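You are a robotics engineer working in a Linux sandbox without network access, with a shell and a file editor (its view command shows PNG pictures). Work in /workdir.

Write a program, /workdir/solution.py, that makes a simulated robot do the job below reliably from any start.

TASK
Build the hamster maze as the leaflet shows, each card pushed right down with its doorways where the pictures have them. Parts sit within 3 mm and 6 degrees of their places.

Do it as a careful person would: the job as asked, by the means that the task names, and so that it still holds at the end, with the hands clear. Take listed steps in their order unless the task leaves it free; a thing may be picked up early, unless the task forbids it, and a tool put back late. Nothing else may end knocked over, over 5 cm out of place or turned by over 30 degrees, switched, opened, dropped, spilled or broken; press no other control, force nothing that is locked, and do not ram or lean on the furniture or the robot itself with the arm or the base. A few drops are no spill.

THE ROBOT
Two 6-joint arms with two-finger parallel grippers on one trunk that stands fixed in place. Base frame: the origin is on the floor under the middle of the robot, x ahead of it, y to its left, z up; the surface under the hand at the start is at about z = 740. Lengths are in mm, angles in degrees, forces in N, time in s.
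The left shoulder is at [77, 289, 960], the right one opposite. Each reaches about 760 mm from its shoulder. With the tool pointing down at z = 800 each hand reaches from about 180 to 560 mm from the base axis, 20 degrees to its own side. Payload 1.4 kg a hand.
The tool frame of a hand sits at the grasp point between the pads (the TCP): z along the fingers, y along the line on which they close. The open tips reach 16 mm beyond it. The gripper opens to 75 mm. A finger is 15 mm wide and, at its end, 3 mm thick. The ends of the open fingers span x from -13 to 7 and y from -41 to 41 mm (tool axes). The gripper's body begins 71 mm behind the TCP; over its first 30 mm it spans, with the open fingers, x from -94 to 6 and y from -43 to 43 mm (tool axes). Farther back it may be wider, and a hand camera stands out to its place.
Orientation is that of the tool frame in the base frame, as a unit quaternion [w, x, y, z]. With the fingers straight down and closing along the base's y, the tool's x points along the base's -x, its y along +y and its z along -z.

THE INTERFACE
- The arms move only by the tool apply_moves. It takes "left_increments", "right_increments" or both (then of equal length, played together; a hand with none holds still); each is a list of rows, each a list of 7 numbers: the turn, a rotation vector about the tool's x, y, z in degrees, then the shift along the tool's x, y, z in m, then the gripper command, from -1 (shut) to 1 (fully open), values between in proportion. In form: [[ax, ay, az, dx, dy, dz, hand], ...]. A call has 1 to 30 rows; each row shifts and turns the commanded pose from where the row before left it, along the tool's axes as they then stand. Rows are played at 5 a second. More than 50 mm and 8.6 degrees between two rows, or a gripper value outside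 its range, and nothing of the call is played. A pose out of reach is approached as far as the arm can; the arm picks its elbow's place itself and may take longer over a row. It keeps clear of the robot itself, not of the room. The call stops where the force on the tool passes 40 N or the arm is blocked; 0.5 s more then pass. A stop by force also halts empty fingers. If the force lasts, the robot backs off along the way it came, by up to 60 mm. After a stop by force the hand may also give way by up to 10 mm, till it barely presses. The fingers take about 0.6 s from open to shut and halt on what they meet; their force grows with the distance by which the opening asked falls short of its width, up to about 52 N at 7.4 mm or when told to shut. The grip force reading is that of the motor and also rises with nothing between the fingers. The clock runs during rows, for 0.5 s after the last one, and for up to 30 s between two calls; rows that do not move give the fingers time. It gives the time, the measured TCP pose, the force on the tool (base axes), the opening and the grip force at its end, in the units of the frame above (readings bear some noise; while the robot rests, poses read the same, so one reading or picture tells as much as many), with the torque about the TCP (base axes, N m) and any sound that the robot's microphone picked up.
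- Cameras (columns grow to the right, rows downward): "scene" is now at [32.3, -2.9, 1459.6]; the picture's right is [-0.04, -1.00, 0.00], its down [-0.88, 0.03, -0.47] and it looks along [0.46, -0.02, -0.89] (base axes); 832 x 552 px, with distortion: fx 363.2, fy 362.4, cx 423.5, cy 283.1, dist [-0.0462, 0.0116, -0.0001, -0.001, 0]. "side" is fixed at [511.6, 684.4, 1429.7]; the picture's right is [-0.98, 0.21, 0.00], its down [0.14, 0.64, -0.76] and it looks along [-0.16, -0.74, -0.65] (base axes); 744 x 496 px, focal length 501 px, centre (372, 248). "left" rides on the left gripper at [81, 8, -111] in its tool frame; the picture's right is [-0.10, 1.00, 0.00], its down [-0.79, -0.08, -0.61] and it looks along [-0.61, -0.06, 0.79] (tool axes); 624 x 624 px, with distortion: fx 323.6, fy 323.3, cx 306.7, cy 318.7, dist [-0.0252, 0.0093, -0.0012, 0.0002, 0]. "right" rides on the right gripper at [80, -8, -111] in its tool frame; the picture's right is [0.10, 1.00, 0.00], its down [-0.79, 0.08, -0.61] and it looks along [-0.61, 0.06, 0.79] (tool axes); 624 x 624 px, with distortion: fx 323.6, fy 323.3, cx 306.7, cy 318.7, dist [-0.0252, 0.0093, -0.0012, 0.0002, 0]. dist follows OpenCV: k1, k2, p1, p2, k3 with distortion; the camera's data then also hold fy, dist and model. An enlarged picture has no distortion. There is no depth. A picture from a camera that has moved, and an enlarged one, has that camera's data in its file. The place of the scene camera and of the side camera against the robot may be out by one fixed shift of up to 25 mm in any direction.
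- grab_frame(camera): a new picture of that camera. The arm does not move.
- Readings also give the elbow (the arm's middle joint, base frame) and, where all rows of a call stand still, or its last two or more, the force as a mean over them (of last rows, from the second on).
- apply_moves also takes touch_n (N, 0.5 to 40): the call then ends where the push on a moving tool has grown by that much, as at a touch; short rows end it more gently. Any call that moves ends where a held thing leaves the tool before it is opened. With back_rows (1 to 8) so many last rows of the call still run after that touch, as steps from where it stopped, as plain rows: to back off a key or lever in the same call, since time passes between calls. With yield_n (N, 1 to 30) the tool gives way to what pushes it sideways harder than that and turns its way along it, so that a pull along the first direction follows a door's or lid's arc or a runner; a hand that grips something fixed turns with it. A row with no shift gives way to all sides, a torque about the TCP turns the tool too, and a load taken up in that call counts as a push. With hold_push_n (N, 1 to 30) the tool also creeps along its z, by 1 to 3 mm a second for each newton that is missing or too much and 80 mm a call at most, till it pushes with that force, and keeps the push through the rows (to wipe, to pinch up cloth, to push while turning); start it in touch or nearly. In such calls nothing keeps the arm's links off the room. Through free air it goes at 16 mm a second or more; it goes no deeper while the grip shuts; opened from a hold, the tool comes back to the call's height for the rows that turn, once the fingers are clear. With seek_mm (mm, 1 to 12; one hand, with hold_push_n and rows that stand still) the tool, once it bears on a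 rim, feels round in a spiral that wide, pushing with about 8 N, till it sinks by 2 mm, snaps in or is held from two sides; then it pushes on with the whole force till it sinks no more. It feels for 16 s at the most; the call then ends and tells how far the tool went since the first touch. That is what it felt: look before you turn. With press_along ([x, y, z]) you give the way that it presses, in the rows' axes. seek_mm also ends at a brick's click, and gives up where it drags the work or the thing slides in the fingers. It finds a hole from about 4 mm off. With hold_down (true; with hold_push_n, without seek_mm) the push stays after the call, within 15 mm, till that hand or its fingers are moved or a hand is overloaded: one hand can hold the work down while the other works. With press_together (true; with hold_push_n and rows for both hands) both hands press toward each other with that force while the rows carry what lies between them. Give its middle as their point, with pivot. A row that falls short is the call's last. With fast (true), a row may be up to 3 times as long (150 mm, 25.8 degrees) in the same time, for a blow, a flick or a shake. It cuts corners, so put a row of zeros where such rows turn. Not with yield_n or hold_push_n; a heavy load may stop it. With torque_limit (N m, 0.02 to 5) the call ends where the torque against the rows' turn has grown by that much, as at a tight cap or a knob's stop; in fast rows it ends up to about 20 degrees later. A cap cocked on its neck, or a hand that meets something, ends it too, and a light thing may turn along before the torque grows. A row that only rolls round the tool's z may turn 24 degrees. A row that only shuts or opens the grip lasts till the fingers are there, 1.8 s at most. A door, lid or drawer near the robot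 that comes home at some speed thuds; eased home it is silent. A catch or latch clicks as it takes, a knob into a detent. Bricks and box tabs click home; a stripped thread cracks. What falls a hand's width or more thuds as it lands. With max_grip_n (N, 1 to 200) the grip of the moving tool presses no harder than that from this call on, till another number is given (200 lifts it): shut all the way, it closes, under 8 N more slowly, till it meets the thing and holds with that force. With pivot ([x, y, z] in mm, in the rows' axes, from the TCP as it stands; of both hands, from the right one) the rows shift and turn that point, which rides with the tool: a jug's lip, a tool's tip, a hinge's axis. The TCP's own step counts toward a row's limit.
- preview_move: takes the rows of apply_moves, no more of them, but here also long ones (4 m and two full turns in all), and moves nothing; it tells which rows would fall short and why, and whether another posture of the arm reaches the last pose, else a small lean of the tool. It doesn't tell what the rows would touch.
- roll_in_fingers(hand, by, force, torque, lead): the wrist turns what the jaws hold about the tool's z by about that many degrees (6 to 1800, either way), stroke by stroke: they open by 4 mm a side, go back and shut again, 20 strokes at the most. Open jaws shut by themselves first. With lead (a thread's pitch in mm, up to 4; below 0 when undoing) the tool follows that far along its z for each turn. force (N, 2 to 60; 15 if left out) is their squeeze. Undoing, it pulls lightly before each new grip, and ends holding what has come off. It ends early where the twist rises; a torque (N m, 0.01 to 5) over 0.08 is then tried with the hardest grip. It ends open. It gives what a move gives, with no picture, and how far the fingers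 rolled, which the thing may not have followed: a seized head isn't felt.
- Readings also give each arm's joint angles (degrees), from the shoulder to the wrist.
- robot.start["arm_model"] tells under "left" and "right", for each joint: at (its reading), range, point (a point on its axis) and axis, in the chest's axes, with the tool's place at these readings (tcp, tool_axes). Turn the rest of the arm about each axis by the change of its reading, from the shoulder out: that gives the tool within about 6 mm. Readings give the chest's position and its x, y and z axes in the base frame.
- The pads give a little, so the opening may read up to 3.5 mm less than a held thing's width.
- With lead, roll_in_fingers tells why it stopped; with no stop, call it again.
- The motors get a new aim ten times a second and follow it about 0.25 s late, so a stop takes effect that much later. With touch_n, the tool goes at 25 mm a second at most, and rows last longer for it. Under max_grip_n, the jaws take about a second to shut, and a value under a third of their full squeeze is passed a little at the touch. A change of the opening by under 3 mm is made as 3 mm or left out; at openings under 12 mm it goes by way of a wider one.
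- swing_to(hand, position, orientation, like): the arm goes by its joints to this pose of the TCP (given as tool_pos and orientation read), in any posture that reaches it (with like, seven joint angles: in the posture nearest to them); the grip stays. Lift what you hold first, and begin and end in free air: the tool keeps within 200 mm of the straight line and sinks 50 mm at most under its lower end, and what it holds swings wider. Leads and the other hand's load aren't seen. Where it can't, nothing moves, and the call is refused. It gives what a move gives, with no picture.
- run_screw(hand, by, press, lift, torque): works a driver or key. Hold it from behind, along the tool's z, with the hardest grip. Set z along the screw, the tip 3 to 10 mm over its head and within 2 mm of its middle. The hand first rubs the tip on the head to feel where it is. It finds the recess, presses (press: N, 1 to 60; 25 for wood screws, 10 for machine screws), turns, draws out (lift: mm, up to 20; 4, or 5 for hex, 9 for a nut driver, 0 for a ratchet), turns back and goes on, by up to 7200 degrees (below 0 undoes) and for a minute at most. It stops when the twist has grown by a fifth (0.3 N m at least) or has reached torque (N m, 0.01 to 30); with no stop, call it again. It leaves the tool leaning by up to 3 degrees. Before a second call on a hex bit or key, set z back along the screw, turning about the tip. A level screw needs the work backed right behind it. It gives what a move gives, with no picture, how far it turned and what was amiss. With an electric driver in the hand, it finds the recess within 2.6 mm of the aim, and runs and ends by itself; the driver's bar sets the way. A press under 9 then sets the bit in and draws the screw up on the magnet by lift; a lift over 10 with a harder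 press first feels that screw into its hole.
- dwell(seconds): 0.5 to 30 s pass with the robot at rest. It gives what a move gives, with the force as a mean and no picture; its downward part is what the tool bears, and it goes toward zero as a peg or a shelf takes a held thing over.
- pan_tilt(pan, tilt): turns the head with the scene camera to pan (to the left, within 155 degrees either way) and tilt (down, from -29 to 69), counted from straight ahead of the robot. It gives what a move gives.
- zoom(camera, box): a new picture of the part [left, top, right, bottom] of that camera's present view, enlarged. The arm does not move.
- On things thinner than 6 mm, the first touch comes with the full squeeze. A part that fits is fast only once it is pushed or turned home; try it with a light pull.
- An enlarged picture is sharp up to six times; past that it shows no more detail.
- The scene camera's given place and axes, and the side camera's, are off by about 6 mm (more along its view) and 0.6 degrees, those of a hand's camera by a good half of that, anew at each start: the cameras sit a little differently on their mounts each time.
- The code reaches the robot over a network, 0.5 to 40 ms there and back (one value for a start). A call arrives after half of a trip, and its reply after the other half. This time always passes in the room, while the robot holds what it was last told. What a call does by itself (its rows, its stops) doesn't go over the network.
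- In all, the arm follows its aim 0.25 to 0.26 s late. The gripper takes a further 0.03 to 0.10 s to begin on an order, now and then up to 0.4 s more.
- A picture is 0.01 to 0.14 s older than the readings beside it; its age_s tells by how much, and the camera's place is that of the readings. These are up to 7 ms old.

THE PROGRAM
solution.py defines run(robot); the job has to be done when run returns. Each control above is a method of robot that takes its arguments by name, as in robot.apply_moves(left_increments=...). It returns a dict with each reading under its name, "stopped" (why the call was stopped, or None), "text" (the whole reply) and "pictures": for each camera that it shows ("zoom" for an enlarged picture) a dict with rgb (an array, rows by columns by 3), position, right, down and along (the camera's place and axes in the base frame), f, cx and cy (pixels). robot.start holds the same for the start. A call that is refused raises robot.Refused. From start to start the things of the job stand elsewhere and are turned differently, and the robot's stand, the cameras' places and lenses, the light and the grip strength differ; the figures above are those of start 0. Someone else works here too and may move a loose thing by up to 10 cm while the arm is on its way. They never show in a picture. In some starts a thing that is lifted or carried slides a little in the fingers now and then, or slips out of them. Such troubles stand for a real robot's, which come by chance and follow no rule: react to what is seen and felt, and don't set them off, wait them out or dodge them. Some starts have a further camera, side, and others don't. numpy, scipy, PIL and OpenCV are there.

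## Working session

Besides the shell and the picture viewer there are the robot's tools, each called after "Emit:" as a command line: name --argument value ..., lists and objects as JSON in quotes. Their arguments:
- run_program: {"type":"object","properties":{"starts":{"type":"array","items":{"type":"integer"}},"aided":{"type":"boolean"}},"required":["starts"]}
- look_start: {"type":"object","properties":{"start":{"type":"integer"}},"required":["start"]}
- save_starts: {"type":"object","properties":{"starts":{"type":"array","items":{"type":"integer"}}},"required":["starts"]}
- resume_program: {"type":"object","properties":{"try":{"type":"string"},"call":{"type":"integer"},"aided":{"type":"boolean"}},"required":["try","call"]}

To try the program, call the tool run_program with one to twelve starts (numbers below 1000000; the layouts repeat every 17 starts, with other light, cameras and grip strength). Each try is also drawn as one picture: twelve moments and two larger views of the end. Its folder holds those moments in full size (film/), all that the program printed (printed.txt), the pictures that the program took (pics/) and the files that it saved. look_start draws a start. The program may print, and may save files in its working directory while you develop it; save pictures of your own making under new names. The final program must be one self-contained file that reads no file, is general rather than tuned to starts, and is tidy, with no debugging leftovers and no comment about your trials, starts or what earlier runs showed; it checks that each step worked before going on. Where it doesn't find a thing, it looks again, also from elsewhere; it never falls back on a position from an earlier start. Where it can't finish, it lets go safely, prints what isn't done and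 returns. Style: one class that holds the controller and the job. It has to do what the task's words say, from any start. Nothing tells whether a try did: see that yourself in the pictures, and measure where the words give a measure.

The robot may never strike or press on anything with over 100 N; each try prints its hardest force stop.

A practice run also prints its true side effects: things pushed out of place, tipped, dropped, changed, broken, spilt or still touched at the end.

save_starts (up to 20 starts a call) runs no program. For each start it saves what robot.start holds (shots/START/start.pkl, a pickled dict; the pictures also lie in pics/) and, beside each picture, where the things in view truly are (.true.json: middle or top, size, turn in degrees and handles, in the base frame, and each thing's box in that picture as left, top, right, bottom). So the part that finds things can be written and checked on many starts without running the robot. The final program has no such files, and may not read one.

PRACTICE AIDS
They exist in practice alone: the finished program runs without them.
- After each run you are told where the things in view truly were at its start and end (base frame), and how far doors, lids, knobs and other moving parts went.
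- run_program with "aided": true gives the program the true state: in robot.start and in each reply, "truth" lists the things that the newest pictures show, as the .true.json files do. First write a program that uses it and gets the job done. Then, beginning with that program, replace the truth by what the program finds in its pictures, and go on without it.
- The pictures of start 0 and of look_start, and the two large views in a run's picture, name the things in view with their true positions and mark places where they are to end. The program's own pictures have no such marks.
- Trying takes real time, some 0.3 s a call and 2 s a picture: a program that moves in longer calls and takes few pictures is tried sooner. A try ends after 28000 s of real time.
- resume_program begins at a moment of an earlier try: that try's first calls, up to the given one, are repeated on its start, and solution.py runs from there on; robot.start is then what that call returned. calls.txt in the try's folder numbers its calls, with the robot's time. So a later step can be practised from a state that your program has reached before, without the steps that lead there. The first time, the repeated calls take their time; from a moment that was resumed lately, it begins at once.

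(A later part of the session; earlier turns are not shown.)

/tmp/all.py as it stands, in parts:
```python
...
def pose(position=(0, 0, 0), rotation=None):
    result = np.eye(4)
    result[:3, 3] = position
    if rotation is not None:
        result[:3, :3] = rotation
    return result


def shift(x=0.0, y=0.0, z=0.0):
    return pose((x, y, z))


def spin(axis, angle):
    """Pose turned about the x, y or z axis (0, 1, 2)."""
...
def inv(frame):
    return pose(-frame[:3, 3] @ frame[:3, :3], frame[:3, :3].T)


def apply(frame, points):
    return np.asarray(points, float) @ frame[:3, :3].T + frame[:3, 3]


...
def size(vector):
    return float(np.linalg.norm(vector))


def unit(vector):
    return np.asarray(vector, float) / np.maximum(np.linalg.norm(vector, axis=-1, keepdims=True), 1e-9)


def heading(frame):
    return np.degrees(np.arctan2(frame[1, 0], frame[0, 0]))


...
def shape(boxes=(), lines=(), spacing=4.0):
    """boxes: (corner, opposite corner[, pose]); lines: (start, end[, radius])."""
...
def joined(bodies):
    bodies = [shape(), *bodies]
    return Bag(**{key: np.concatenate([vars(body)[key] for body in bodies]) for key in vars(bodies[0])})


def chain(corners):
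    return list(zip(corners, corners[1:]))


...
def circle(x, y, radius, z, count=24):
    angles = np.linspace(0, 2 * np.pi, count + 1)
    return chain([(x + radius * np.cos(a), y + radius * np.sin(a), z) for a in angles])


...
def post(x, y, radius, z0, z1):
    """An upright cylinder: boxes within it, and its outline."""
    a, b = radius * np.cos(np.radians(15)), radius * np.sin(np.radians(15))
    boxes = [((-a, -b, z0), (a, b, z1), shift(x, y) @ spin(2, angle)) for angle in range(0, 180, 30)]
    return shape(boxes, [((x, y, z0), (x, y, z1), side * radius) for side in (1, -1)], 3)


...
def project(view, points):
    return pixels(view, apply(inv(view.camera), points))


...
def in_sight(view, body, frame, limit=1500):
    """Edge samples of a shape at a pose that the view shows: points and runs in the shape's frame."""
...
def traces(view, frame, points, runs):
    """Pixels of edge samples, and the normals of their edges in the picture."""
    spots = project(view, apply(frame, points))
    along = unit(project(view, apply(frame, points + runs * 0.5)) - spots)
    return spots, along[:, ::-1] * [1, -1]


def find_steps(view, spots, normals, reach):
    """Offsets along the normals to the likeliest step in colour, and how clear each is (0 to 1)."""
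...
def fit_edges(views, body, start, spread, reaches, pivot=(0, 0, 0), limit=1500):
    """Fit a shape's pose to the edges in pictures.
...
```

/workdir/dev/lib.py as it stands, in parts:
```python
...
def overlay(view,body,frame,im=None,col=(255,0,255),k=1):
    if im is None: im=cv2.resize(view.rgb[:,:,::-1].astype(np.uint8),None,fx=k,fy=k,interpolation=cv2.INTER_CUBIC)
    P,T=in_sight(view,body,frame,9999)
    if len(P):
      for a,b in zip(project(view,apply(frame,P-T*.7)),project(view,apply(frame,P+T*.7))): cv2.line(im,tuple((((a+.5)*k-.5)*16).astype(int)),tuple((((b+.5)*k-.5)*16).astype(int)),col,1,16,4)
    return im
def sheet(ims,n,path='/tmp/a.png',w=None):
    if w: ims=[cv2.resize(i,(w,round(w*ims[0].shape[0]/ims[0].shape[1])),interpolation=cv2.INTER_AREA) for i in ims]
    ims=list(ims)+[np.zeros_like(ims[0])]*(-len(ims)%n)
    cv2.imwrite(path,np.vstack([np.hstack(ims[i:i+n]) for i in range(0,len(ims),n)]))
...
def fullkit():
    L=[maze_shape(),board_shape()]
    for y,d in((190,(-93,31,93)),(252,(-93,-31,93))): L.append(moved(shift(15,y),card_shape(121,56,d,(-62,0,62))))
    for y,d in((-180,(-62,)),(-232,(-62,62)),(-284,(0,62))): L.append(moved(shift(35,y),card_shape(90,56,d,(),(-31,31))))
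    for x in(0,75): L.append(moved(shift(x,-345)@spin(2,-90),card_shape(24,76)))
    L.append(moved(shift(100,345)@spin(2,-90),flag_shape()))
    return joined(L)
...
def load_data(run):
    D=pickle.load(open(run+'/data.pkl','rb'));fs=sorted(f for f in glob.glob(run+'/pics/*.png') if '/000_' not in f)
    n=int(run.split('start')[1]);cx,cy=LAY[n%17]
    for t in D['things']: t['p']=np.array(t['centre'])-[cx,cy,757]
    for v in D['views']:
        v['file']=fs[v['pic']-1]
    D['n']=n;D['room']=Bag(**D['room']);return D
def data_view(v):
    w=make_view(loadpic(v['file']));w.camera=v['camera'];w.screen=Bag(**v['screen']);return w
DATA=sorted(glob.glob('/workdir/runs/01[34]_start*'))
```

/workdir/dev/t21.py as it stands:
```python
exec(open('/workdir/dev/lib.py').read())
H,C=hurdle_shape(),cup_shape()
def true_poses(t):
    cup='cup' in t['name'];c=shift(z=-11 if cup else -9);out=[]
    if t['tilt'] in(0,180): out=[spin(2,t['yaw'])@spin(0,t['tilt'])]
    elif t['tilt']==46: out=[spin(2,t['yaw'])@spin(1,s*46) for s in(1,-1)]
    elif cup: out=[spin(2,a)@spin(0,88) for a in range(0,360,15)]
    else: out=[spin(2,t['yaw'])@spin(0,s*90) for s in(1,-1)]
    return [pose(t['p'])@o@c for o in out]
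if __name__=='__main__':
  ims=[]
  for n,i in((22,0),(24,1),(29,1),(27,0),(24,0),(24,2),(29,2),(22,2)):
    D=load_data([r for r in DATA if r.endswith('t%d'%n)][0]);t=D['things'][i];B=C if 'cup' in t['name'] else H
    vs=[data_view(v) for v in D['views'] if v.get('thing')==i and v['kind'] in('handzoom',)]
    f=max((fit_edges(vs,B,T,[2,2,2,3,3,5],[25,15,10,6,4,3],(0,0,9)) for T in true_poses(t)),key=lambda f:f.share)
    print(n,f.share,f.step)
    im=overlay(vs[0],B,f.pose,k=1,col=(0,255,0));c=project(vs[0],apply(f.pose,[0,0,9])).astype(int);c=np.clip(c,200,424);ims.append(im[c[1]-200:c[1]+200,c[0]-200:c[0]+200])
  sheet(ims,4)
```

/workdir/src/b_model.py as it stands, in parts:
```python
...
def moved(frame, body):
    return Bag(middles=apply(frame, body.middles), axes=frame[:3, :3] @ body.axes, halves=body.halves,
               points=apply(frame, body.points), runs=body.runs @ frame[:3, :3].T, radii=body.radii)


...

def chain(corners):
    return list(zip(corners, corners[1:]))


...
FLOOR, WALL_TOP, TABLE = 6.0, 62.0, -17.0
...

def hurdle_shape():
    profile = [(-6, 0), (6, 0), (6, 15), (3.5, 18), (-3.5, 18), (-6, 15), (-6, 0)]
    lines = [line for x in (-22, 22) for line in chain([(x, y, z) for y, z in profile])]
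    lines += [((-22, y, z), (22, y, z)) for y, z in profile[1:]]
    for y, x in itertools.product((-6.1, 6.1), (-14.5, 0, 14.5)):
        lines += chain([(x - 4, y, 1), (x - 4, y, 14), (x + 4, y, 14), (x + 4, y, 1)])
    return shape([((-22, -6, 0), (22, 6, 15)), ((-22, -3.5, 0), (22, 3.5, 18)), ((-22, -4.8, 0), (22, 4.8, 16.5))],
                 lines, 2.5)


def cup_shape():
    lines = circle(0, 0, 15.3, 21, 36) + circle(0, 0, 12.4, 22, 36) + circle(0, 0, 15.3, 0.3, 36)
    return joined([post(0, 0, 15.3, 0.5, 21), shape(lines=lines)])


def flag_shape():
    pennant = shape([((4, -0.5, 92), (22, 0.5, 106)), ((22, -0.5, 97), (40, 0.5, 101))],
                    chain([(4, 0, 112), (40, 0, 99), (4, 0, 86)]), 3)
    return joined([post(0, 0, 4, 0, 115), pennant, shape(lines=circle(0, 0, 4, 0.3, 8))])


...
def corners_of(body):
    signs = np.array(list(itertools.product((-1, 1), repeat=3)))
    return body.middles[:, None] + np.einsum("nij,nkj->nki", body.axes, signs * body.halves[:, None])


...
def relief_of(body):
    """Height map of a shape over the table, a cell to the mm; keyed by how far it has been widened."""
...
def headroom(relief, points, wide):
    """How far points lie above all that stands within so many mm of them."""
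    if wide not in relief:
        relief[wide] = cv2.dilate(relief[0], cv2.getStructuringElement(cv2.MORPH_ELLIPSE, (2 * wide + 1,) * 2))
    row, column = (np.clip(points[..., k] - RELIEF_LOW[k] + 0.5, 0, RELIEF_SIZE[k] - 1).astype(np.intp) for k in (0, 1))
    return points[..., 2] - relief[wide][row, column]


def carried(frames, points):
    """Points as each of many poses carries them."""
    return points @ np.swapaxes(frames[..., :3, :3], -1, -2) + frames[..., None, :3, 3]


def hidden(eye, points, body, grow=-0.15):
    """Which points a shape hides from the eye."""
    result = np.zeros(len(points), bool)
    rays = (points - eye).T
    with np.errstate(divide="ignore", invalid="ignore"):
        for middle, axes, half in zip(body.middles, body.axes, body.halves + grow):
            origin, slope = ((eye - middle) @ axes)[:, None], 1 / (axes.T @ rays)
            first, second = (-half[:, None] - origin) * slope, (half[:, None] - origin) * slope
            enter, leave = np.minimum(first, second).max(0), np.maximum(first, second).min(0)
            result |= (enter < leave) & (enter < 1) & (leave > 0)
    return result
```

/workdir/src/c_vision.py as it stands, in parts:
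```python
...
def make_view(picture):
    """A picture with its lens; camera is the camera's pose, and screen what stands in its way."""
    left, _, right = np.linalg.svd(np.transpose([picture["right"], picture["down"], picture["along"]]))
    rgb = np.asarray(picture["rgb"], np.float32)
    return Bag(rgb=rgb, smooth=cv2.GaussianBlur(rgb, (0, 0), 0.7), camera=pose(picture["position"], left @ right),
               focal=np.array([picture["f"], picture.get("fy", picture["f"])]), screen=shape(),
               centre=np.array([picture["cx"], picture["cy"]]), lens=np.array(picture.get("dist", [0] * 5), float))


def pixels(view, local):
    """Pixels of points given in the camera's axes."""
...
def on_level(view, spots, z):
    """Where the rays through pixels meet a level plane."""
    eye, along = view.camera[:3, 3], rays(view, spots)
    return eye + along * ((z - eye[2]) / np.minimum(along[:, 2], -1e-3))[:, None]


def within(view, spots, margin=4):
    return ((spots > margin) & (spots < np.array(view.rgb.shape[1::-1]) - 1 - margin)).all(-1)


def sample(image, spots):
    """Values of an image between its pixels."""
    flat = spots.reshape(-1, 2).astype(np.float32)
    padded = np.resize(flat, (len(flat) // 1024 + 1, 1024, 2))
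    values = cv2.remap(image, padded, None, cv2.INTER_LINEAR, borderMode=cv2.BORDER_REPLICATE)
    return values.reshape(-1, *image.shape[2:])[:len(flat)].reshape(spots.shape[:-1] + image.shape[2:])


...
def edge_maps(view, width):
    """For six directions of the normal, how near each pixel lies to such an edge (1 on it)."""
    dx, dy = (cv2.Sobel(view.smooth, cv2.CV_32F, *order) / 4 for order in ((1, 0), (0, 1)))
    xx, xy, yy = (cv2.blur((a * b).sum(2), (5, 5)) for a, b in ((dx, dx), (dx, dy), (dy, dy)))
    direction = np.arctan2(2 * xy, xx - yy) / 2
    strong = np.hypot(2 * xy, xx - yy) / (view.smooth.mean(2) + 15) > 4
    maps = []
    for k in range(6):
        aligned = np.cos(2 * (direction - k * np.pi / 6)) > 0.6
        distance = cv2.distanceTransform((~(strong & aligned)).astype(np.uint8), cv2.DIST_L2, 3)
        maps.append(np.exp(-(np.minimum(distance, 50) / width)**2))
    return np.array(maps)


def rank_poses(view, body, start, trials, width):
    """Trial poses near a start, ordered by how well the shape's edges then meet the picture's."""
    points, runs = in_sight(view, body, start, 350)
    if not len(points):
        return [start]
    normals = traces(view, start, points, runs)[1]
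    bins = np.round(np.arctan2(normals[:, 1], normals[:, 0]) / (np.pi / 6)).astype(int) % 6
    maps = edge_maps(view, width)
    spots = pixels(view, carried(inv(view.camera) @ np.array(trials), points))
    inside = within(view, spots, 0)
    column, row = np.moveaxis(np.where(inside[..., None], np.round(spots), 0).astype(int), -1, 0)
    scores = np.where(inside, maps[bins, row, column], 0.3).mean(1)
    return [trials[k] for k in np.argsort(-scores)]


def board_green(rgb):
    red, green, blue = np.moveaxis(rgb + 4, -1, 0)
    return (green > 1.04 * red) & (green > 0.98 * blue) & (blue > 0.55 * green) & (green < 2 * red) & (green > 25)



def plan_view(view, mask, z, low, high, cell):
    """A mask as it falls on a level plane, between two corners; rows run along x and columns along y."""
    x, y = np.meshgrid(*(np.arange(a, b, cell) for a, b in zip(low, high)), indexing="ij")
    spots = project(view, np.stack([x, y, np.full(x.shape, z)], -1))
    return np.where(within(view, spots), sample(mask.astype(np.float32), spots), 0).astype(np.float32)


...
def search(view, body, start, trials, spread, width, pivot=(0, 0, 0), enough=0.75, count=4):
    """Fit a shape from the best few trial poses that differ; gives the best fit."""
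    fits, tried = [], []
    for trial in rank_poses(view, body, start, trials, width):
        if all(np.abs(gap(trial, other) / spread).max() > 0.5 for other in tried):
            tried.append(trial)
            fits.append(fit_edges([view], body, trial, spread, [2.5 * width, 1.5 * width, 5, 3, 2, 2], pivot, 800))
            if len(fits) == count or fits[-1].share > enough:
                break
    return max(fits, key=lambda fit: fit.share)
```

View /tmp/a.png

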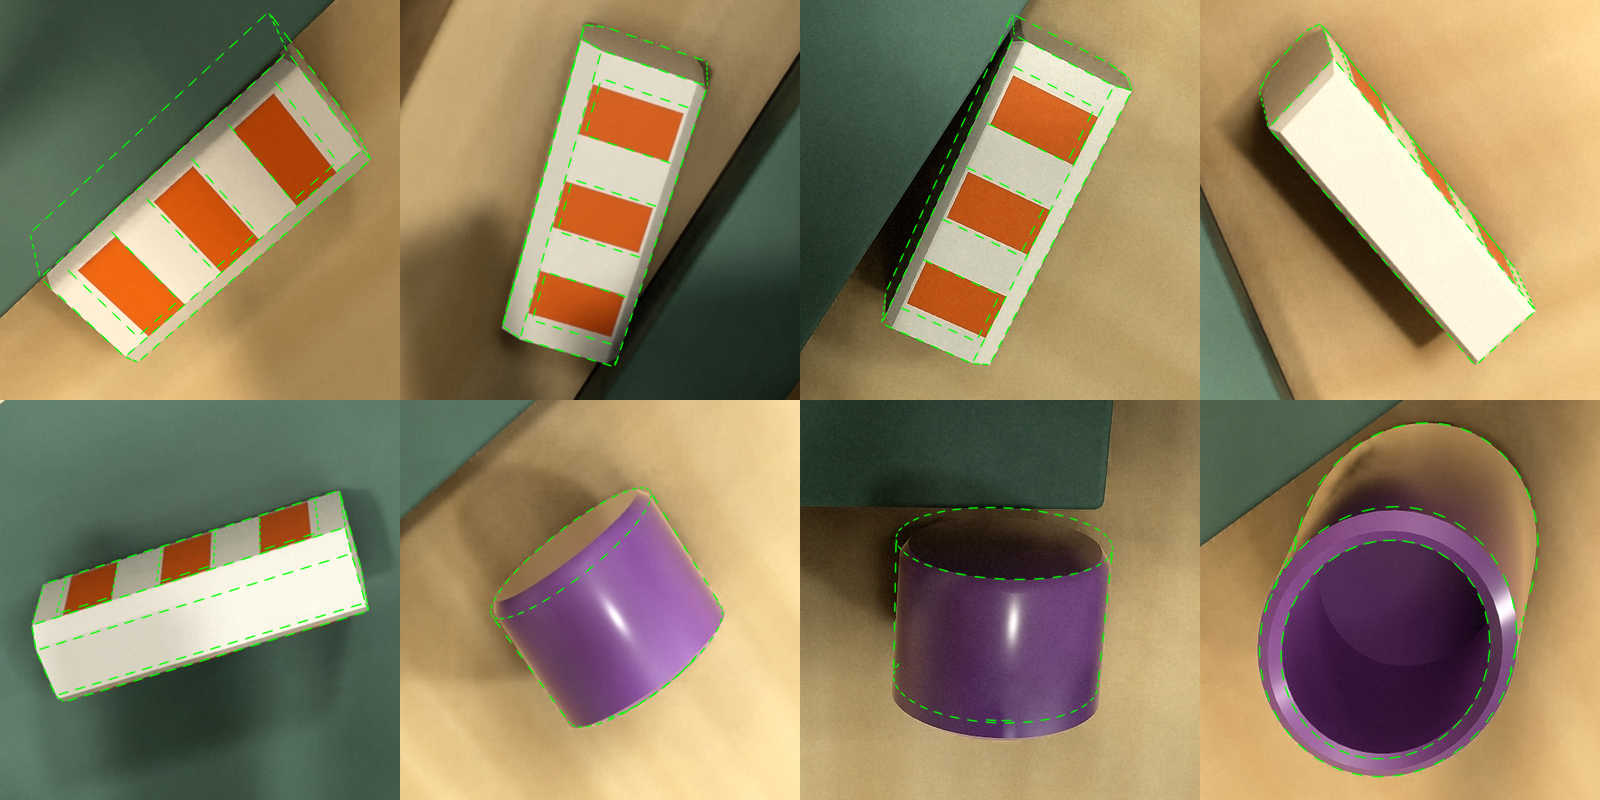

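```bash
cd /workdir && cat > dev/t22.py <<'E'
__name__='x';exec(open('/workdir/dev/t21.py').read())
def hs(b0=1,t0=15.5,tw=3.5,sx=13.5,sw=3.5,z0=2.5,z1=15,bw=5):
    profile=[(-bw,0),(bw,0),(6,b0),(6,t0),(tw,18),(-tw,18),(-6,t0),(-6,b0),(-bw,0)]
    lines=[line for x in(-22,22) for line in chain([(x,y,z) for y,z in profile])]
    lines+=[((-22,y,z),(22,y,z)) for y,z in profile[1:]]
    for y,x in itertools.product((-6.05,6.05),(-sx,0,sx)): lines+=chain([(x-sw,y,z0),(x-sw,y,z1),(x+sw,y,z1),(x+sw,y,z0),(x-sw,y,z0)])
    return shape([((-22,-6,b0),(22,6,t0)),((-22,-tw,0),(22,tw,18)),((-22,-bw,0),(22,bw,t0)),((-22,-(6+tw)/2,b0),(22,(6+tw)/2,(18+t0)/2))],lines,2.5)
def cs(R=15.3,rb=13.8,zb=1.5,rt=14.3,zt=21,ri=12):
    lines=circle(0,0,R,zt,36)+circle(0,0,rt,22,36)+circle(0,0,ri,22,36)+circle(0,0,rb,0,36)+circle(0,0,R,zb,36)
    return joined([post(0,0,R,zb,zt),shape(post(0,0,rb,0,22) and [],lines),Bag(**{**vars(post(0,0,rb,0,22)),'points':np.zeros((0,3)),'runs':np.zeros((0,3)),'radii':np.zeros(0)})])
def fitdims(make,P0,cases,steps):
    P=dict(P0);items=[]
    for D,i in cases:
        t=D['things'][i];vs=[data_view(v) for v in D['views'] if v.get('thing')==i and v['kind']=='handzoom']
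        if not vs: continue
        B=make(**P);f=max((fit_edges(vs,B,T,[2,2,1,1,1,5],[25,15,10,6,4,3],(0,0,9)) for T in true_poses(t)),key=lambda f:f.share)
        items.append([vs,f.pose])
    for rnd in range(3):
        for k in P:
            sc=[]
            for d in steps:
                B=make(**{**P,k:P[k]+d});s=0
                for vs,T in items:
                    pts,runs=in_sight(vs[0],B,T);sp,nm=traces(vs[0],T,pts,runs);o,c=find_steps(vs[0],sp,nm,4);s+=(np.minimum(1,2*c)*np.exp(-o**2/2)).mean()
                sc.append(s)
            P[k]=round(P[k]+steps[int(np.argmax(sc))],2)
        B=make(**P);sh=[]
        for it in items: f=fit_edges(it[0],B,it[1],[1,1,.5,.5,.5,2],[8,5,3,2],(0,0,9));it[1]=f.pose;sh.append(f.share)
        print(P,np.mean(sh).round(2),np.round(sh,2))
    return P,items
Ds=[load_data(r) for r in DATA]
steps=np.array([0,-.1,.1,-.2,.2,-.35,.35,-.5,.5,-.75,.75,-1,1])
P,it=fitdims(hs,dict(b0=1,t0=15.5,tw=3.5,sx=13.5,sw=3.5,z0=2.5,z1=15,bw=5),[(D,i) for D in Ds for i,t in enumerate(D['things']) if 'hur' in t['name']],steps)
Q,it2=fitdims(cs,dict(R=15.3,rb=13.8,zb=1.5,rt=14.3,zt=21,ri=12),[(D,i) for D in Ds for i,t in enumerate(D['things']) if 'cup' in t['name']],steps)
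ims=[]
for B,its in((hs(**P),[it[k] for k in(3,8,12,16)]),(cs(**Q),[it2[k] for k in(1,2,3,7)])):
    for vs,T in its:
        im=overlay(vs[0],B,T,k=1,col=(0,255,0));c=project(vs[0],apply(T,[0,0,9])).astype(int);c=np.clip(c,200,424);ims.append(im[c[1]-200:c[1]+200,c[0]-200:c[0]+200])
sheet(ims,4)
E
python3 dev/t22.py
```

```text
{'b0': np.float64(1.35), 't0': np.float64(15.5), 'tw': np.float64(4.0), 'sx': np.float64(14.0), 'sw': np.float64(3.5), 'z0': np.float64(1.5), 'z1': np.float64(15.5), 'bw': np.float64(5.0)} 0.71 [0.18 0.23 0.83 0.53 0.93 0.94 0.85 0.78 0.7  0.79 0.77 0.71 0.74 0.73 0.78 0.78 0.77 0.64 0.86 0.75]
{'b0': np.float64(1.45), 't0': np.float64(15.5), 'tw': np.float64(4.1), 'sx': np.float64(14.0), 'sw': np.float64(3.5), 'z0': np.float64(1.5), 'z1': np.float64(15.5), 'bw': np.float64(5.0)} 0.74 [0.23 0.31 0.79 0.53 0.86 0.84 0.86 0.78 0.76 0.9  0.86 0.68 0.75 0.74 0.79 0.85 0.86 0.74 0.8  0.76]
{'b0': np.float64(1.45), 't0': np.float64(15.5), 'tw': np.float64(4.1), 'sx': np.float64(14.0), 'sw': np.float64(3.5), 'z0': np.float64(1.5), 'z1': np.float64(15.5), 'bw': np.float64(5.0)} 0.74 [0.2  0.33 0.8  0.53 0.86 0.84 0.86 0.78 0.77 0.9  0.86 0.69 0.76 0.74 0.79 0.83 0.86 0.74 0.79 0.77]
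{'R': np.float64(15.4), 'rb': np.float64(13.9), 'zb': np.float64(1.7), 'rt': np.float64(14.2), 'zt': np.float64(21.5), 'ri': np.float64(12.1)} 0.41 [0.45 0.51 0.34 0.32 0.49 0.5  0.29 0.34 0.47]
{'R': np.float64(15.4), 'rb': np.float64(13.9), 'zb': np.float64(1.7), 'rt': np.float64(14.2), 'zt': np.float64(21.5), 'ri': np.float64(12.2)} 0.44 [0.52 0.52 0.35 0.33 0.54 0.5  0.28 0.37 0.55]
{'R': np.float64(15.4), 'rb': np.float64(13.9), 'zb': np.float64(1.8), 'rt': np.float64(14.2), 'zt': np.float64(21.5), 'ri': np.float64(12.3)} 0.46 [0.48 0.51 0.34 0.35 0.63 0.47 0.3  0.38 0.67]
```

View /tmp/a.png

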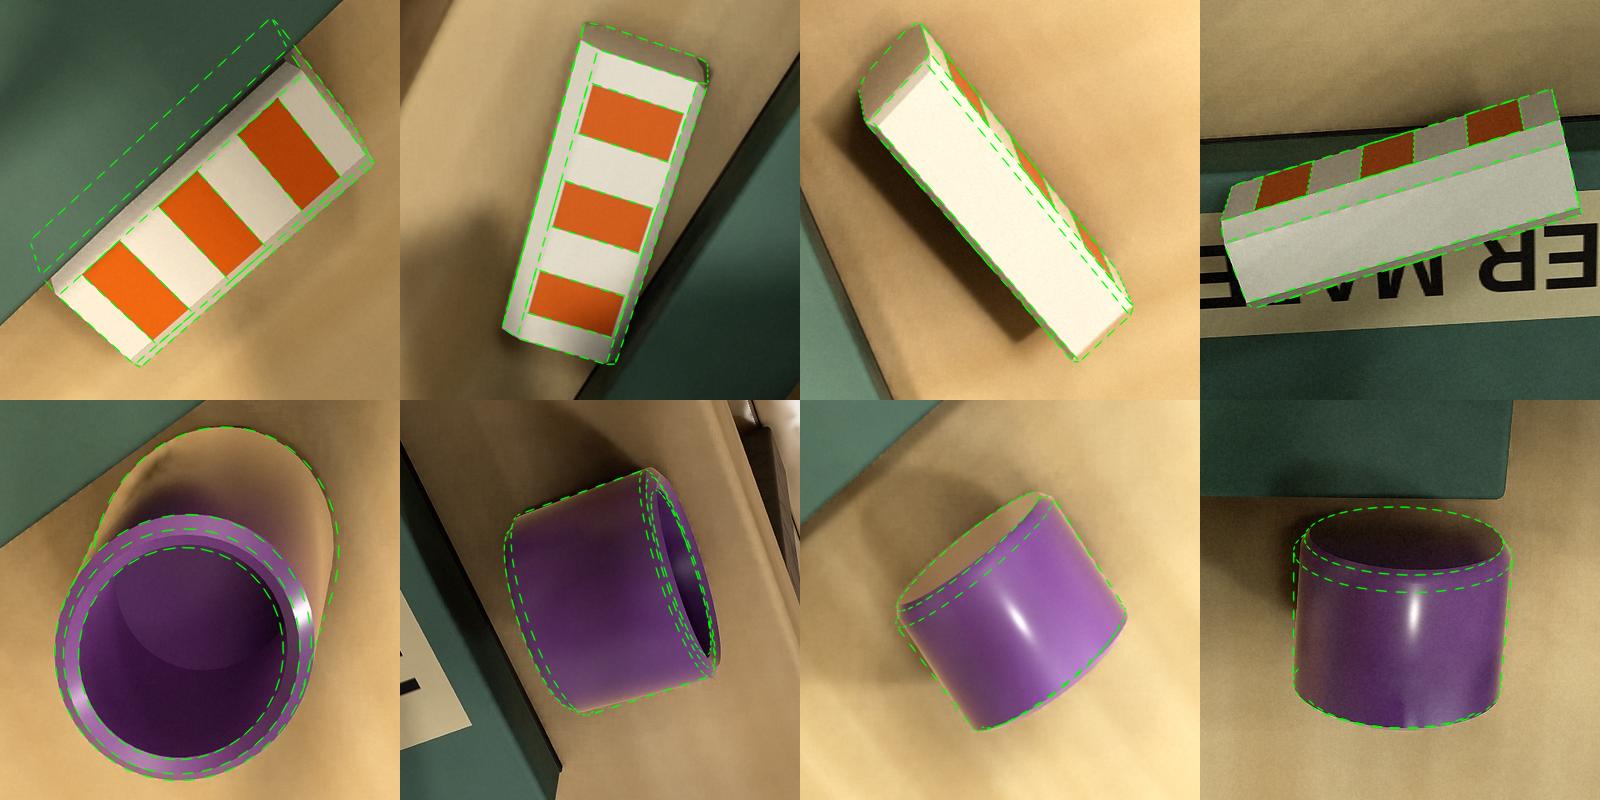

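```bash
cd /workdir && python3 - <<'E'
s=open('src/b_model.py').read()
a=s.index("def hurdle_shape");b=s.index("def flag_shape")
s=s[:a]+'''def hurdle_shape():
    half = [(5, 0), (6, 1.45), (6, 15.5), (4.1, 18)]
    profile = half + [(-y, z) for y, z in half[::-1]] + half[:1]
    lines = [line for x in (-22, 22) for line in chain([(x, y, z) for y, z in profile])]
    lines += [((-22, y, z), (22, y, z)) for y, z in profile[1:]]
    lines += [((x, y, 1.5), (x, y, 15.5)) for y in (-6.05, 6.05) for x in np.arange(-17.5, 18, 7)]
    boxes = [((-22, -y, low), (22, y, high)) for y, low, high in ((6, 1.45, 15.5), (5, 0, 16.8), (4.1, 0, 18))]
    return shape(boxes, lines, 2.5)


def cup_shape():
    rings = [(15.5, 21), (14.2, 22), (12.3, 22), (13.6, 0)]
    lines = [line for radius, z in rings for line in circle(0, 0, radius, z, 36)]
    return joined([post(0, 0, 14.9, 1.5, 8), post(0, 0, 15.15, 8, 14.5), post(0, 0, 15.4, 14.5, 21),
                   solid(post(0, 0, 13.8, 0, 22)), shape(lines=lines)])


'''+s[b:]
s=s.replace('''def chain(corners):''','''def solid(body):
    """A shape without its edges."""
    return Bag(**{**vars(shape()), "middles": body.middles, "axes": body.axes, "halves": body.halves})


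def chain(corners):''')
open('src/b_model.py','w').write(s)
E
cat > dev/t23.py <<'E'
exec(open('/workdir/dev/lib.py').read())
def purple(view):
    r,g,b=np.moveaxis(view.smooth+4,-1,0);return (r>1.2*g)&(b>1.15*g)&(b>0.62*r)
def orange(view):
    r,g,b=np.moveaxis(view.smooth+4,-1,0);return (r>1.85*g)&(g>1.2*b)&(r>50)
def white(view,px):
    r,g,b=np.moveaxis(view.smooth+4,-1,0);k=int(26*px)|1
    base=cv2.morphologyEx(b,cv2.MORPH_OPEN,np.ones((k,k),np.uint8))
    return (b>1.25*base)&(b>0.66*r)&(r>0.95*g)&(b>60)
ims=[]
for run in DATA:
    D=load_data(run)
    for v in D['views']:
        if v['kind']=='zoom':
            w=data_view(v);t=D['things'][v['thing']];px=w.focal[0]/size(w.camera[:3,3]-t['p'])
            c=np.clip(project(w,t['p']).astype(int),100,[731,451]);sl=np.s_[c[1]-100:c[1]+100,c[0]-100:c[0]+100]
            a=w.rgb[:,:,::-1].astype(np.uint8);m=a//4;m[white(w,px)]=255;m[orange(w)]=(0,128,255);m[purple(w)]=(255,0,255)
            ims.append(np.hstack([a[sl],m[sl]]))
sheet(ims,6,w=266)
E
python3 dev/t23.py
```

```text
(no output)
```

View /tmp/a.png

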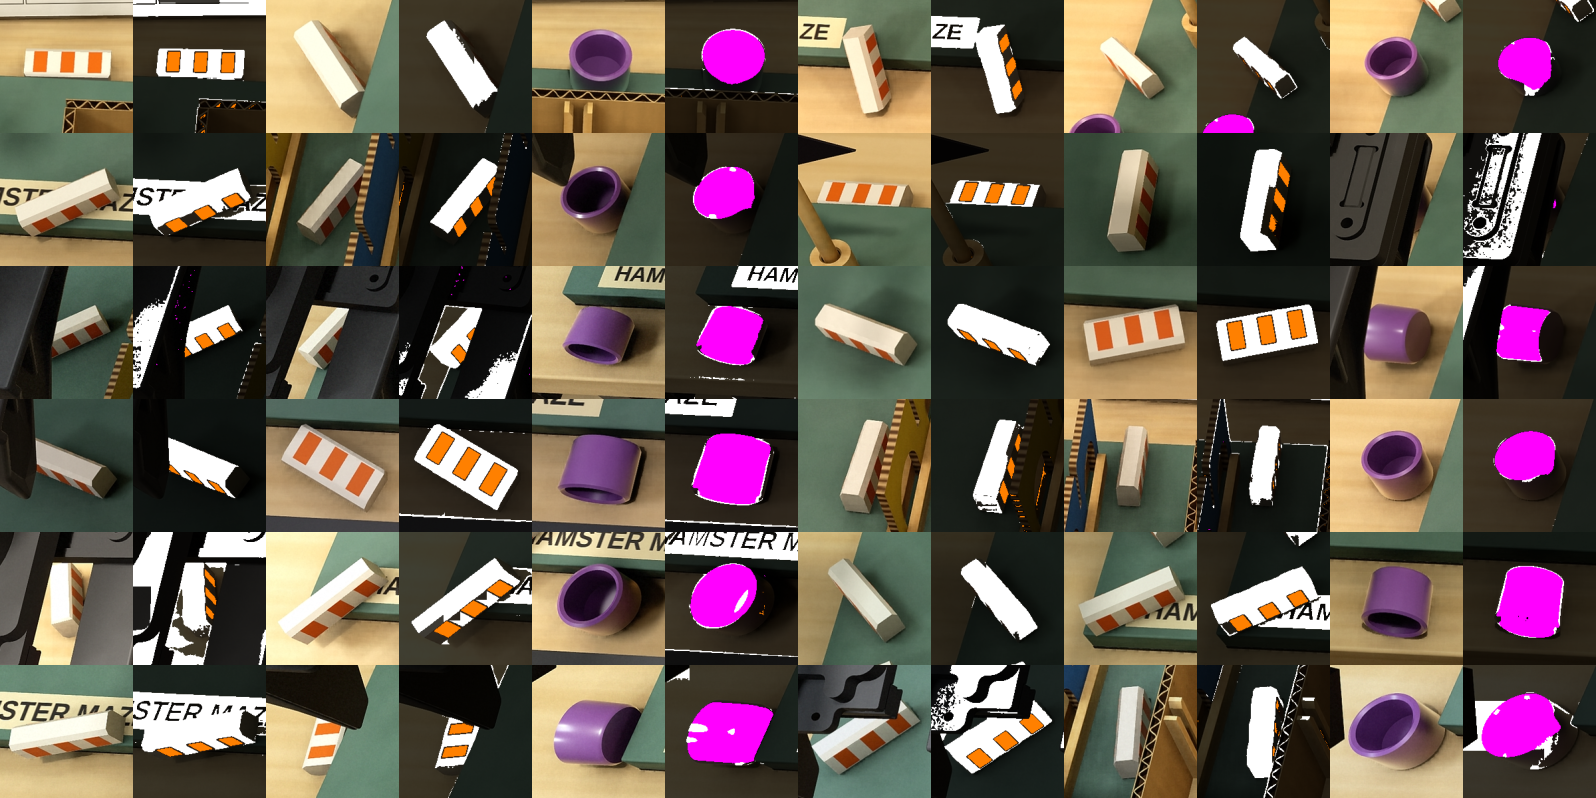

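```bash
cd /workdir && python3 - <<'E'
s=open('src/b_model.py').read()
a=s.index("def hidden(")
s=s[:a]+'''def hidden(eye, points, body, grow=-0.15):
    """Which points a shape hides from the eye."""
    result = np.zeros(len(points), bool)
    if not len(points):
        return result
    rays, ahead = (points - eye).T, unit(points.mean(0) - eye)
    cone = np.arccos(np.clip(unit(rays.T) @ ahead, -1, 1)).max()
    share = (np.linalg.norm(body.halves, axis=1) + 2 * abs(grow)) / np.linalg.norm(body.middles - eye, axis=1)
    near = (share > 1) | (np.arccos(np.clip(unit(body.middles - eye) @ ahead, -1, 1)) < cone + np.arcsin(share.clip(0, 1)))
    with np.errstate(divide="ignore", invalid="ignore"):
        for middle, axes, half in zip(body.middles[near], body.axes[near], body.halves[near] + grow):
            origin, slope = ((eye - middle) @ axes)[:, None], 1 / (axes.T @ rays)
            first, second = (-half[:, None] - origin) * slope, (half[:, None] - origin) * slope
            enter, leave = np.minimum(first, second).max(0), np.maximum(first, second).min(0)
            result |= (enter < leave) & (enter < 1) & (leave > 0)
    return result
'''
open('src/b_model.py','w').write(s)
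s=open('src/c_vision.py').read()
s=s.replace('''screen=shape(),
               centre''','''screen=shape(), maps={},
               centre''')
s=s.replace('''    """For six directions of the normal, how near each pixel lies to such an edge (1 on it)."""
''','''    """For six directions of the normal, how near each pixel lies to such an edge (1 on it)."""
    if width in view.maps:
        return view.maps[width]
''').replace('''    return np.array(maps)
''','''    view.maps[width] = np.array(maps)
    return view.maps[width]
''')
a=s.index("def rank_poses");b=s.index("def board_green")
s=s[:a]+'''def edge_scores(view, body, start, trials, width):
    """How well a shape's edges meet the picture's at each of many poses near a start (0 to 1)."""
    points, runs = in_sight(view, body, start, 350)
    if len(points) < 10:
        return np.zeros(len(trials))
    normals = traces(view, start, points, runs)[1]
    bins = np.round(np.arctan2(normals[:, 1], normals[:, 0]) / (np.pi / 6)).astype(int) % 6
    spots = pixels(view, carried(inv(view.camera) @ np.asarray(trials), points))
    inside = within(view, spots, 0)
    column, row = np.moveaxis(np.where(inside[..., None], np.round(spots), 0).astype(int), -1, 0)
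    return np.where(inside, edge_maps(view, width)[bins, row, column], 0.3).mean(1)


'''+s[b:]
s=s.replace("    for trial in rank_poses(view, body, start, trials, width):\n","    for trial in np.asarray(trials)[np.argsort(-edge_scores(view, body, start, trials, width))]:\n")
s=s.replace("(green > 25)\n\n\n\n","(green > 25)\n\n\n")
s+='''

def scale_at(view, point):
    """Pixels to the mm at a point."""
    return view.focal[0] / max(40, apply(inv(view.camera), point)[2])


def cup_purple(view):
    red, green, blue = np.moveaxis(view.smooth + 4, -1, 0)
    return ((red > 1.2 * green) & (blue > 1.15 * green) & (blue > 0.62 * red) & (red > 24)).astype(np.float32)


def hurdle_paint(view):
    """The hurdles' orange (2) and their white (1), which is bluer than what lies round it."""
    red, green, blue = np.moveaxis(view.smooth + 4, -1, 0)
    span = min(151, int(30 * scale_at(view, on_level(view, np.array(red.shape[::-1]) / 2, 0)[0])) | 1)
    around = cv2.morphologyEx(blue, cv2.MORPH_OPEN, np.ones((span, span), np.uint8))
    white = (blue > 1.25 * around) & (blue > 0.66 * red) & (red > 0.95 * green) & (blue > 60) & (green > 0.8 * blue)
    return np.maximum(white, 2 * ((red > 1.85 * green) & (green > 1.2 * blue) & (red > 50))).astype(np.float32)


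def sightings(view, paint, low, high, count):
    """Points between two corners where the view shows the most of a paint that nothing known accounts for."""
    cell, level = 2, 3
    plan = cv2.morphologyEx(plan_view(view, paint, level, low, high, cell), cv2.MORPH_OPEN, np.ones((2, 2), np.uint8))
    cells = np.argwhere(plan > 0)
    points = np.c_[cells * cell + low, np.full(len(cells), level)]
    on_label = (np.abs(points[:, :2] - [-136, 310]) < [14, 64]).all(1)
    plan[tuple(cells[on_label].T)] *= np.where(plan[tuple(cells[on_label].T)] > 1.2, 1, 0.15)
    plan[tuple(cells[hidden(view.camera[:3, 3], points, view.screen, 2)].T)] = 0
    density, found = cv2.GaussianBlur(plan, (0, 0), 9 / cell), []
    while len(found) < count and density.max() > 0.1:
        row, column = np.unravel_index(density.argmax(), density.shape)
        found.append(np.array([low[0] + row * cell, low[1] + column * cell, level]))
        cv2.circle(density, (int(column), int(row)), 26 // cell, 0, -1)
    return found


def paint_cover(view, paint, points):
    """Share of a thing's inner points that show its paint, for each of many poses."""
    spots = project(view, points)
    return np.where(within(view, spots, 0), np.minimum(1, sample(paint, spots)), 0.3).mean(-1)


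def locate(view, part, paint, point, relief, rests=None):
    """The pose of a loose part that is seen about a point, from all the ways in which it can rest there."""
    spot, scale = project(view, point), scale_at(view, point)
    grid = np.array([shift(x, y) for x in range(-14, 15, 2) for y in range(-14, 15, 2)])
    hull, trials = corners_of(part.shape).reshape(-1, 3), []
    for rest in part.rests if rests is None else rests:
        points = apply(rest, hull)
        for level in (TABLE, 0, FLOOR):
            start = pose(on_level(view, spot, level - points[:, 2].min())[0])
            frames = (start @ grid)[np.abs(headroom(relief, carried(start @ grid, points), 0).min(1)) < 2] @ rest
            if len(frames):
                scores = edge_scores(view, part.shape, start @ rest, frames, round(1 + 1.2 * scale))
                scores += 0.5 * paint_cover(view, paint, carried(frames, part.core))
                trials.append((scores.max() - 0.04 * leaning(rest), frames[scores.argmax()]))
    fits, tried = [], []
    for _, trial in sorted(trials, key=lambda trial: -trial[0]):
        if len(fits) < 10 and all(unlike(part, trial, other) > 9 for other in tried):
            tried.append(trial)
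            fits.append(refine(view, part, paint, trial, 3))
    return max(fits, key=lambda fit: fit.score, default=None)


def leaning(frame):
    """Whether a pose has none of its axes upright."""
    return np.abs(frame[2, :3]).max() < np.cos(np.radians(6))


def unlike(part, frame, other):
    """The most by which a part's corners differ between two poses, in mm."""
    corners = corners_of(part.shape).reshape(-1, 3)
    return np.linalg.norm(carried(frame @ part.twins, corners) - apply(other, corners), axis=-1).max(1).min()


def refine(view, part, paint, start, doubt):
    """Fit a loose part near a pose; one that lies flat stays so. The score also counts its paint."""
    middle = pose(apply(start, part.middle))
    body, scale = moved(inv(middle) @ start, part.shape), scale_at(view, middle[:3, 3])
    spread = np.array([1, 1, 1, 3, 3, 3] if leaning(start) else [1, 1, 0.4, 0.1, 0.1, 3]) * doubt
    fit = fit_edges([view], body, middle, spread, np.maximum(2, np.array([1.2, 0.8, 0.5, 0.3, 0.2, 0.2]) * doubt * scale))
    fit.pose = fit.pose @ inv(middle) @ start
    core = apply(fit.pose, part.core)
    core = core[~hidden(view.camera[:3, 3], core, view.screen)]
    fit.cover = paint_cover(view, paint, core) if len(core) else 0
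    fit.score = fit.share * fit.count / (fit.count + 12) + 0.3 * fit.cover - 0.04 * leaning(fit.pose)
    return fit
'''
open('src/c_vision.py','w').write(s)
E
cat > dev/t24.py <<'E'
__name__='x';exec(open('/workdir/dev/t21.py').read())
def mk(cup):
    mid=np.array([0,0,11 if cup else 9.])
    if cup:
        core=np.array([(r*np.cos(a),r*np.sin(a),z) for r in(6,12) for a in np.arange(0,6.28,.785) for z in(4,11,19)])
        rests=[np.eye(4),spin(0,180)]+[spin(2,y)@spin(0,a) for a in(88,45,135) for y in range(0,360,15)]
        twins=range(0,360,15)
    else:
        core=np.array([(x,y,z) for x in np.linspace(-19,19,9) for y in(-3.5,3.5) for z in(3,9,15)])
        rests=[spin(2,y)@spin(1,p)@spin(0,r) for p,rs in((0,(0,45,90,135,180)),(22,(0,90,-90,180)),(45,(0,90,-90,180)),(90,(0,))) for r in rs for y in range(0,180 if p==0 and r%180==0 else 360,12)]
        twins=(0,180)
    return Bag(shape=C if cup else H,middle=mid,core=core,rests=[r@pose(-mid) for r in rests],twins=np.array([spin(2,a) for a in twins]),paint=cup_purple if cup else hurdle_paint)
PC,PH=mk(True),mk(False)
KIT=fullkit()
if __name__=='x' and len(sys.argv)>1:
  kinds=sys.argv[1].split(',');ims=[]
  for run in DATA:
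    D=load_data(run);scen=joined([KIT,D['room']]);rel=relief_of(scen)
    for v in D['views']:
        if v['kind'] not in kinds: continue
        w=data_view(v);w.screen=joined([w.screen,solid(scen)]);t=D['things'][v['thing']];P=PC if 'cup' in t['name'] else PH
        t0=time.time();paint=P.paint(w);S=sightings(w,paint,(t['p'][:2]-60).astype(int),(t['p'][:2]+60).astype(int),3)
        out=[]
        for p in S:
            f=locate(w,P,paint,p,rel)
            if f: out.append(f)
        if not out: print(D['n'],t['name'][:6],'none',len(S));continue
        out.sort(key=lambda f:size(apply(f.pose,P.middle)-t['p'])>12 )
        f=max([g for g in out if size(apply(g.pose,P.middle)-t['p'])<12] or out,key=lambda f:f.score)
        tilt=np.degrees(np.arccos(f.pose[2,2]));dy=(heading(f.pose)-t['yaw']+90)%180-90
        print(D['n'],t['name'][:6],'tilt %d/%.0f dyaw %.1f'%(t['tilt'],tilt,dy if P is PH else 0),apply(f.pose,P.middle)-t['p'],'sc %.2f sh %.2f cov %.2f n %d'%(f.score,f.share,f.cover,f.count),'others',[round(float(g.score),2) for g in out if size(apply(g.pose,P.middle)-t['p'])>12],'%.1fs'%(time.time()-t0),'BAD' if abs(tilt-t['tilt'])>8 else '')
        k=3/scale_at(w,t['p']);im=overlay(w,P.shape,f.pose,k=k,col=(0,255,0));c=(project(w,t['p'])*k).astype(int);im=np.pad(im,((100,100),(100,100),(0,0)));ims.append(im[c[1]:c[1]+200,c[0]:c[0]+200])
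  sheet([i for i in ims if i.shape[:2]==(200,200)],8)
E
python3 dev/t24.py zoom
```

```text
17 stripe tilt 90/125 dyaw 1.3 [-1.42 -0.75  2.56] sc 1.07 sh 0.92 cov 0.95 n 99 others [0.53, 0.54] 9.5s BAD
17 stripe tilt 0/29 dyaw 4.3 [0.78 0.53 5.97] sc 0.97 sh 0.77 cov 1.00 n 150 others [] 13.4s BAD
17 purple tilt 0/0 dyaw 0.0 [ 0.12 -0.61  0.25] sc 0.80 sh 0.63 cov 0.84 n 75 others [] 1.5s 
19 stripe tilt 46/47 dyaw -0.2 [-0.71 -1.22 -0.23] sc 0.99 sh 0.84 cov 0.87 n 134 others [0.69] 11.5s 
19 stripe tilt 0/0 dyaw -0.2 [-0.98 -0.96  0.37] sc 0.95 sh 0.75 cov 0.87 n 125 others [0.88] 13.1s 
19 purple tilt 0/0 dyaw 0.0 [-0.12 -0.43  0.09] sc 0.89 sh 0.71 cov 0.90 n 84 others [0.55] 3.5s 
20 stripe tilt 0/0 dyaw 0.6 [-0.82 -0.91  0.04] sc 1.06 sh 0.86 cov 0.88 n 139 others [] 7.9s 
20 stripe tilt 0/0 dyaw 0.0 [-0.6  -0.84  0.11] sc 1.03 sh 0.85 cov 0.87 n 116 others [0.8] 7.4s 
20 purple tilt 0/0 dyaw 0.0 [-0.15 -0.26  0.04] sc 0.70 sh 0.68 cov 0.40 n 73 others [] 2.4s 
22 stripe tilt 90/90 dyaw -0.2 [-0.41 -0.23 -0.06] sc 1.04 sh 0.90 cov 0.88 n 81 others [0.75] 14.0s 
22 stripe tilt 0/0 dyaw -0.5 [-0.52 -0.92  0.09] sc 1.02 sh 0.87 cov 0.74 n 139 others [] 7.6s 
22 purple none 0
23 stripe tilt 0/0 dyaw 0.7 [-0.75 -1.12  0.41] sc 0.85 sh 0.71 cov 0.70 n 121 others [1.03] 6.5s 
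23 stripe tilt 0/97 dyaw 71.6 [-43.53 -80.76  10.15] sc 1.02 sh 0.88 cov 1.00 n 73 others [1.02, 0.57] 6.8s BAD
23 purple tilt 88/88 dyaw 0.0 [-1.57 -0.8  -0.34] sc 0.76 sh 0.56 cov 0.91 n 73 others [] 3.2s 
24 stripe tilt 0/0 dyaw 0.1 [-0.8  -1.01  0.26] sc 1.06 sh 0.84 cov 0.96 n 131 others [0.74, 0.78] 10.1s 
24 stripe tilt 90/90 dyaw 0.2 [-0.63 -1.28  0.16] sc 1.08 sh 0.85 cov 1.00 n 136 others [0.64, 0.46] 11.4s 
24 purple tilt 88/88 dyaw 0.0 [-0.76 -0.34 -0.18] sc 0.88 sh 0.83 cov 0.74 n 45 others [] 1.2s 
25 stripe tilt 0/1 dyaw 0.4 [-4.31 -4.96  7.48] sc 1.04 sh 0.86 cov 0.89 n 103 others [] 3.8s 
25 stripe tilt 90/90 dyaw 0.4 [-0.65 -1.15  0.29] sc 1.02 sh 0.81 cov 1.00 n 96 others [0.56] 9.5s 
25 purple tilt 88/88 dyaw 0.0 [-1.84 -1.15 -0.43] sc 0.85 sh 0.72 cov 0.99 n 41 others [] 1.1s 
26 stripe tilt 0/0 dyaw 0.2 [-0.51 -0.89  0.1 ] sc 0.94 sh 0.81 cov 0.70 n 104 others [] 5.2s 
26 stripe tilt 0/0 dyaw -0.6 [-0.52 -0.86 -0.07] sc 1.12 sh 0.90 cov 0.98 n 145 others [0.89, 0.89] 10.2s 
26 purple tilt 0/0 dyaw 0.0 [-0.03 -0.7   0.15] sc 0.77 sh 0.62 cov 0.79 n 79 others [] 2.4s 
27 stripe none 0
27 stripe tilt 0/0 dyaw -0.2 [-0.65 -0.95 -0.03] sc 1.10 sh 0.93 cov 0.80 n 152 others [0.45] 10.3s 
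27 purple tilt 0/0 dyaw 0.0 [-0.56 -0.84 -0.02] sc 0.82 sh 0.71 cov 0.65 n 81 others [] 1.1s 
28 stripe tilt 0/0 dyaw -0.1 [-0.71 -1.09  0.22] sc 1.02 sh 0.79 cov 0.99 n 133 others [1.06, 1.06] 11.7s 
28 stripe tilt 0/0 dyaw 0.7 [-0.55 -0.94 -0.01] sc 1.06 sh 0.85 cov 0.94 n 130 others [0.99] 11.0s 
28 purple tilt 88/137 dyaw 0.0 [-2.36 -0.75  3.49] sc 0.74 sh 0.64 cov 0.88 n 51 others [] 2.1s BAD
29 stripe tilt 0/0 dyaw 0.1 [-0.92 -1.14 -0.03] sc 1.07 sh 0.88 cov 0.87 n 137 others [] 6.8s 
29 stripe tilt 90/101 dyaw 56.8 [-12.07  -8.5   13.45] sc 0.56 sh 0.44 cov 0.89 n 36 others [0.56] 4.8s BAD
29 purple tilt 88/88 dyaw 0.0 [-0.31 -0.01 -0.33] sc 0.84 sh 0.69 cov 0.97 n 46 others [0.38] 3.4s 
33 stripe tilt 0/0 dyaw 0.2 [-0.49 -1.22  0.22] sc 1.00 sh 0.83 cov 0.97 n 71 others [0.65] 7.3s 
33 stripe tilt 0/0 dyaw 0.0 [-0.48 -0.86  0.  ] sc 1.11 sh 0.92 cov 0.92 n 110 others [0.92] 7.7s 
33 purple none 0
```

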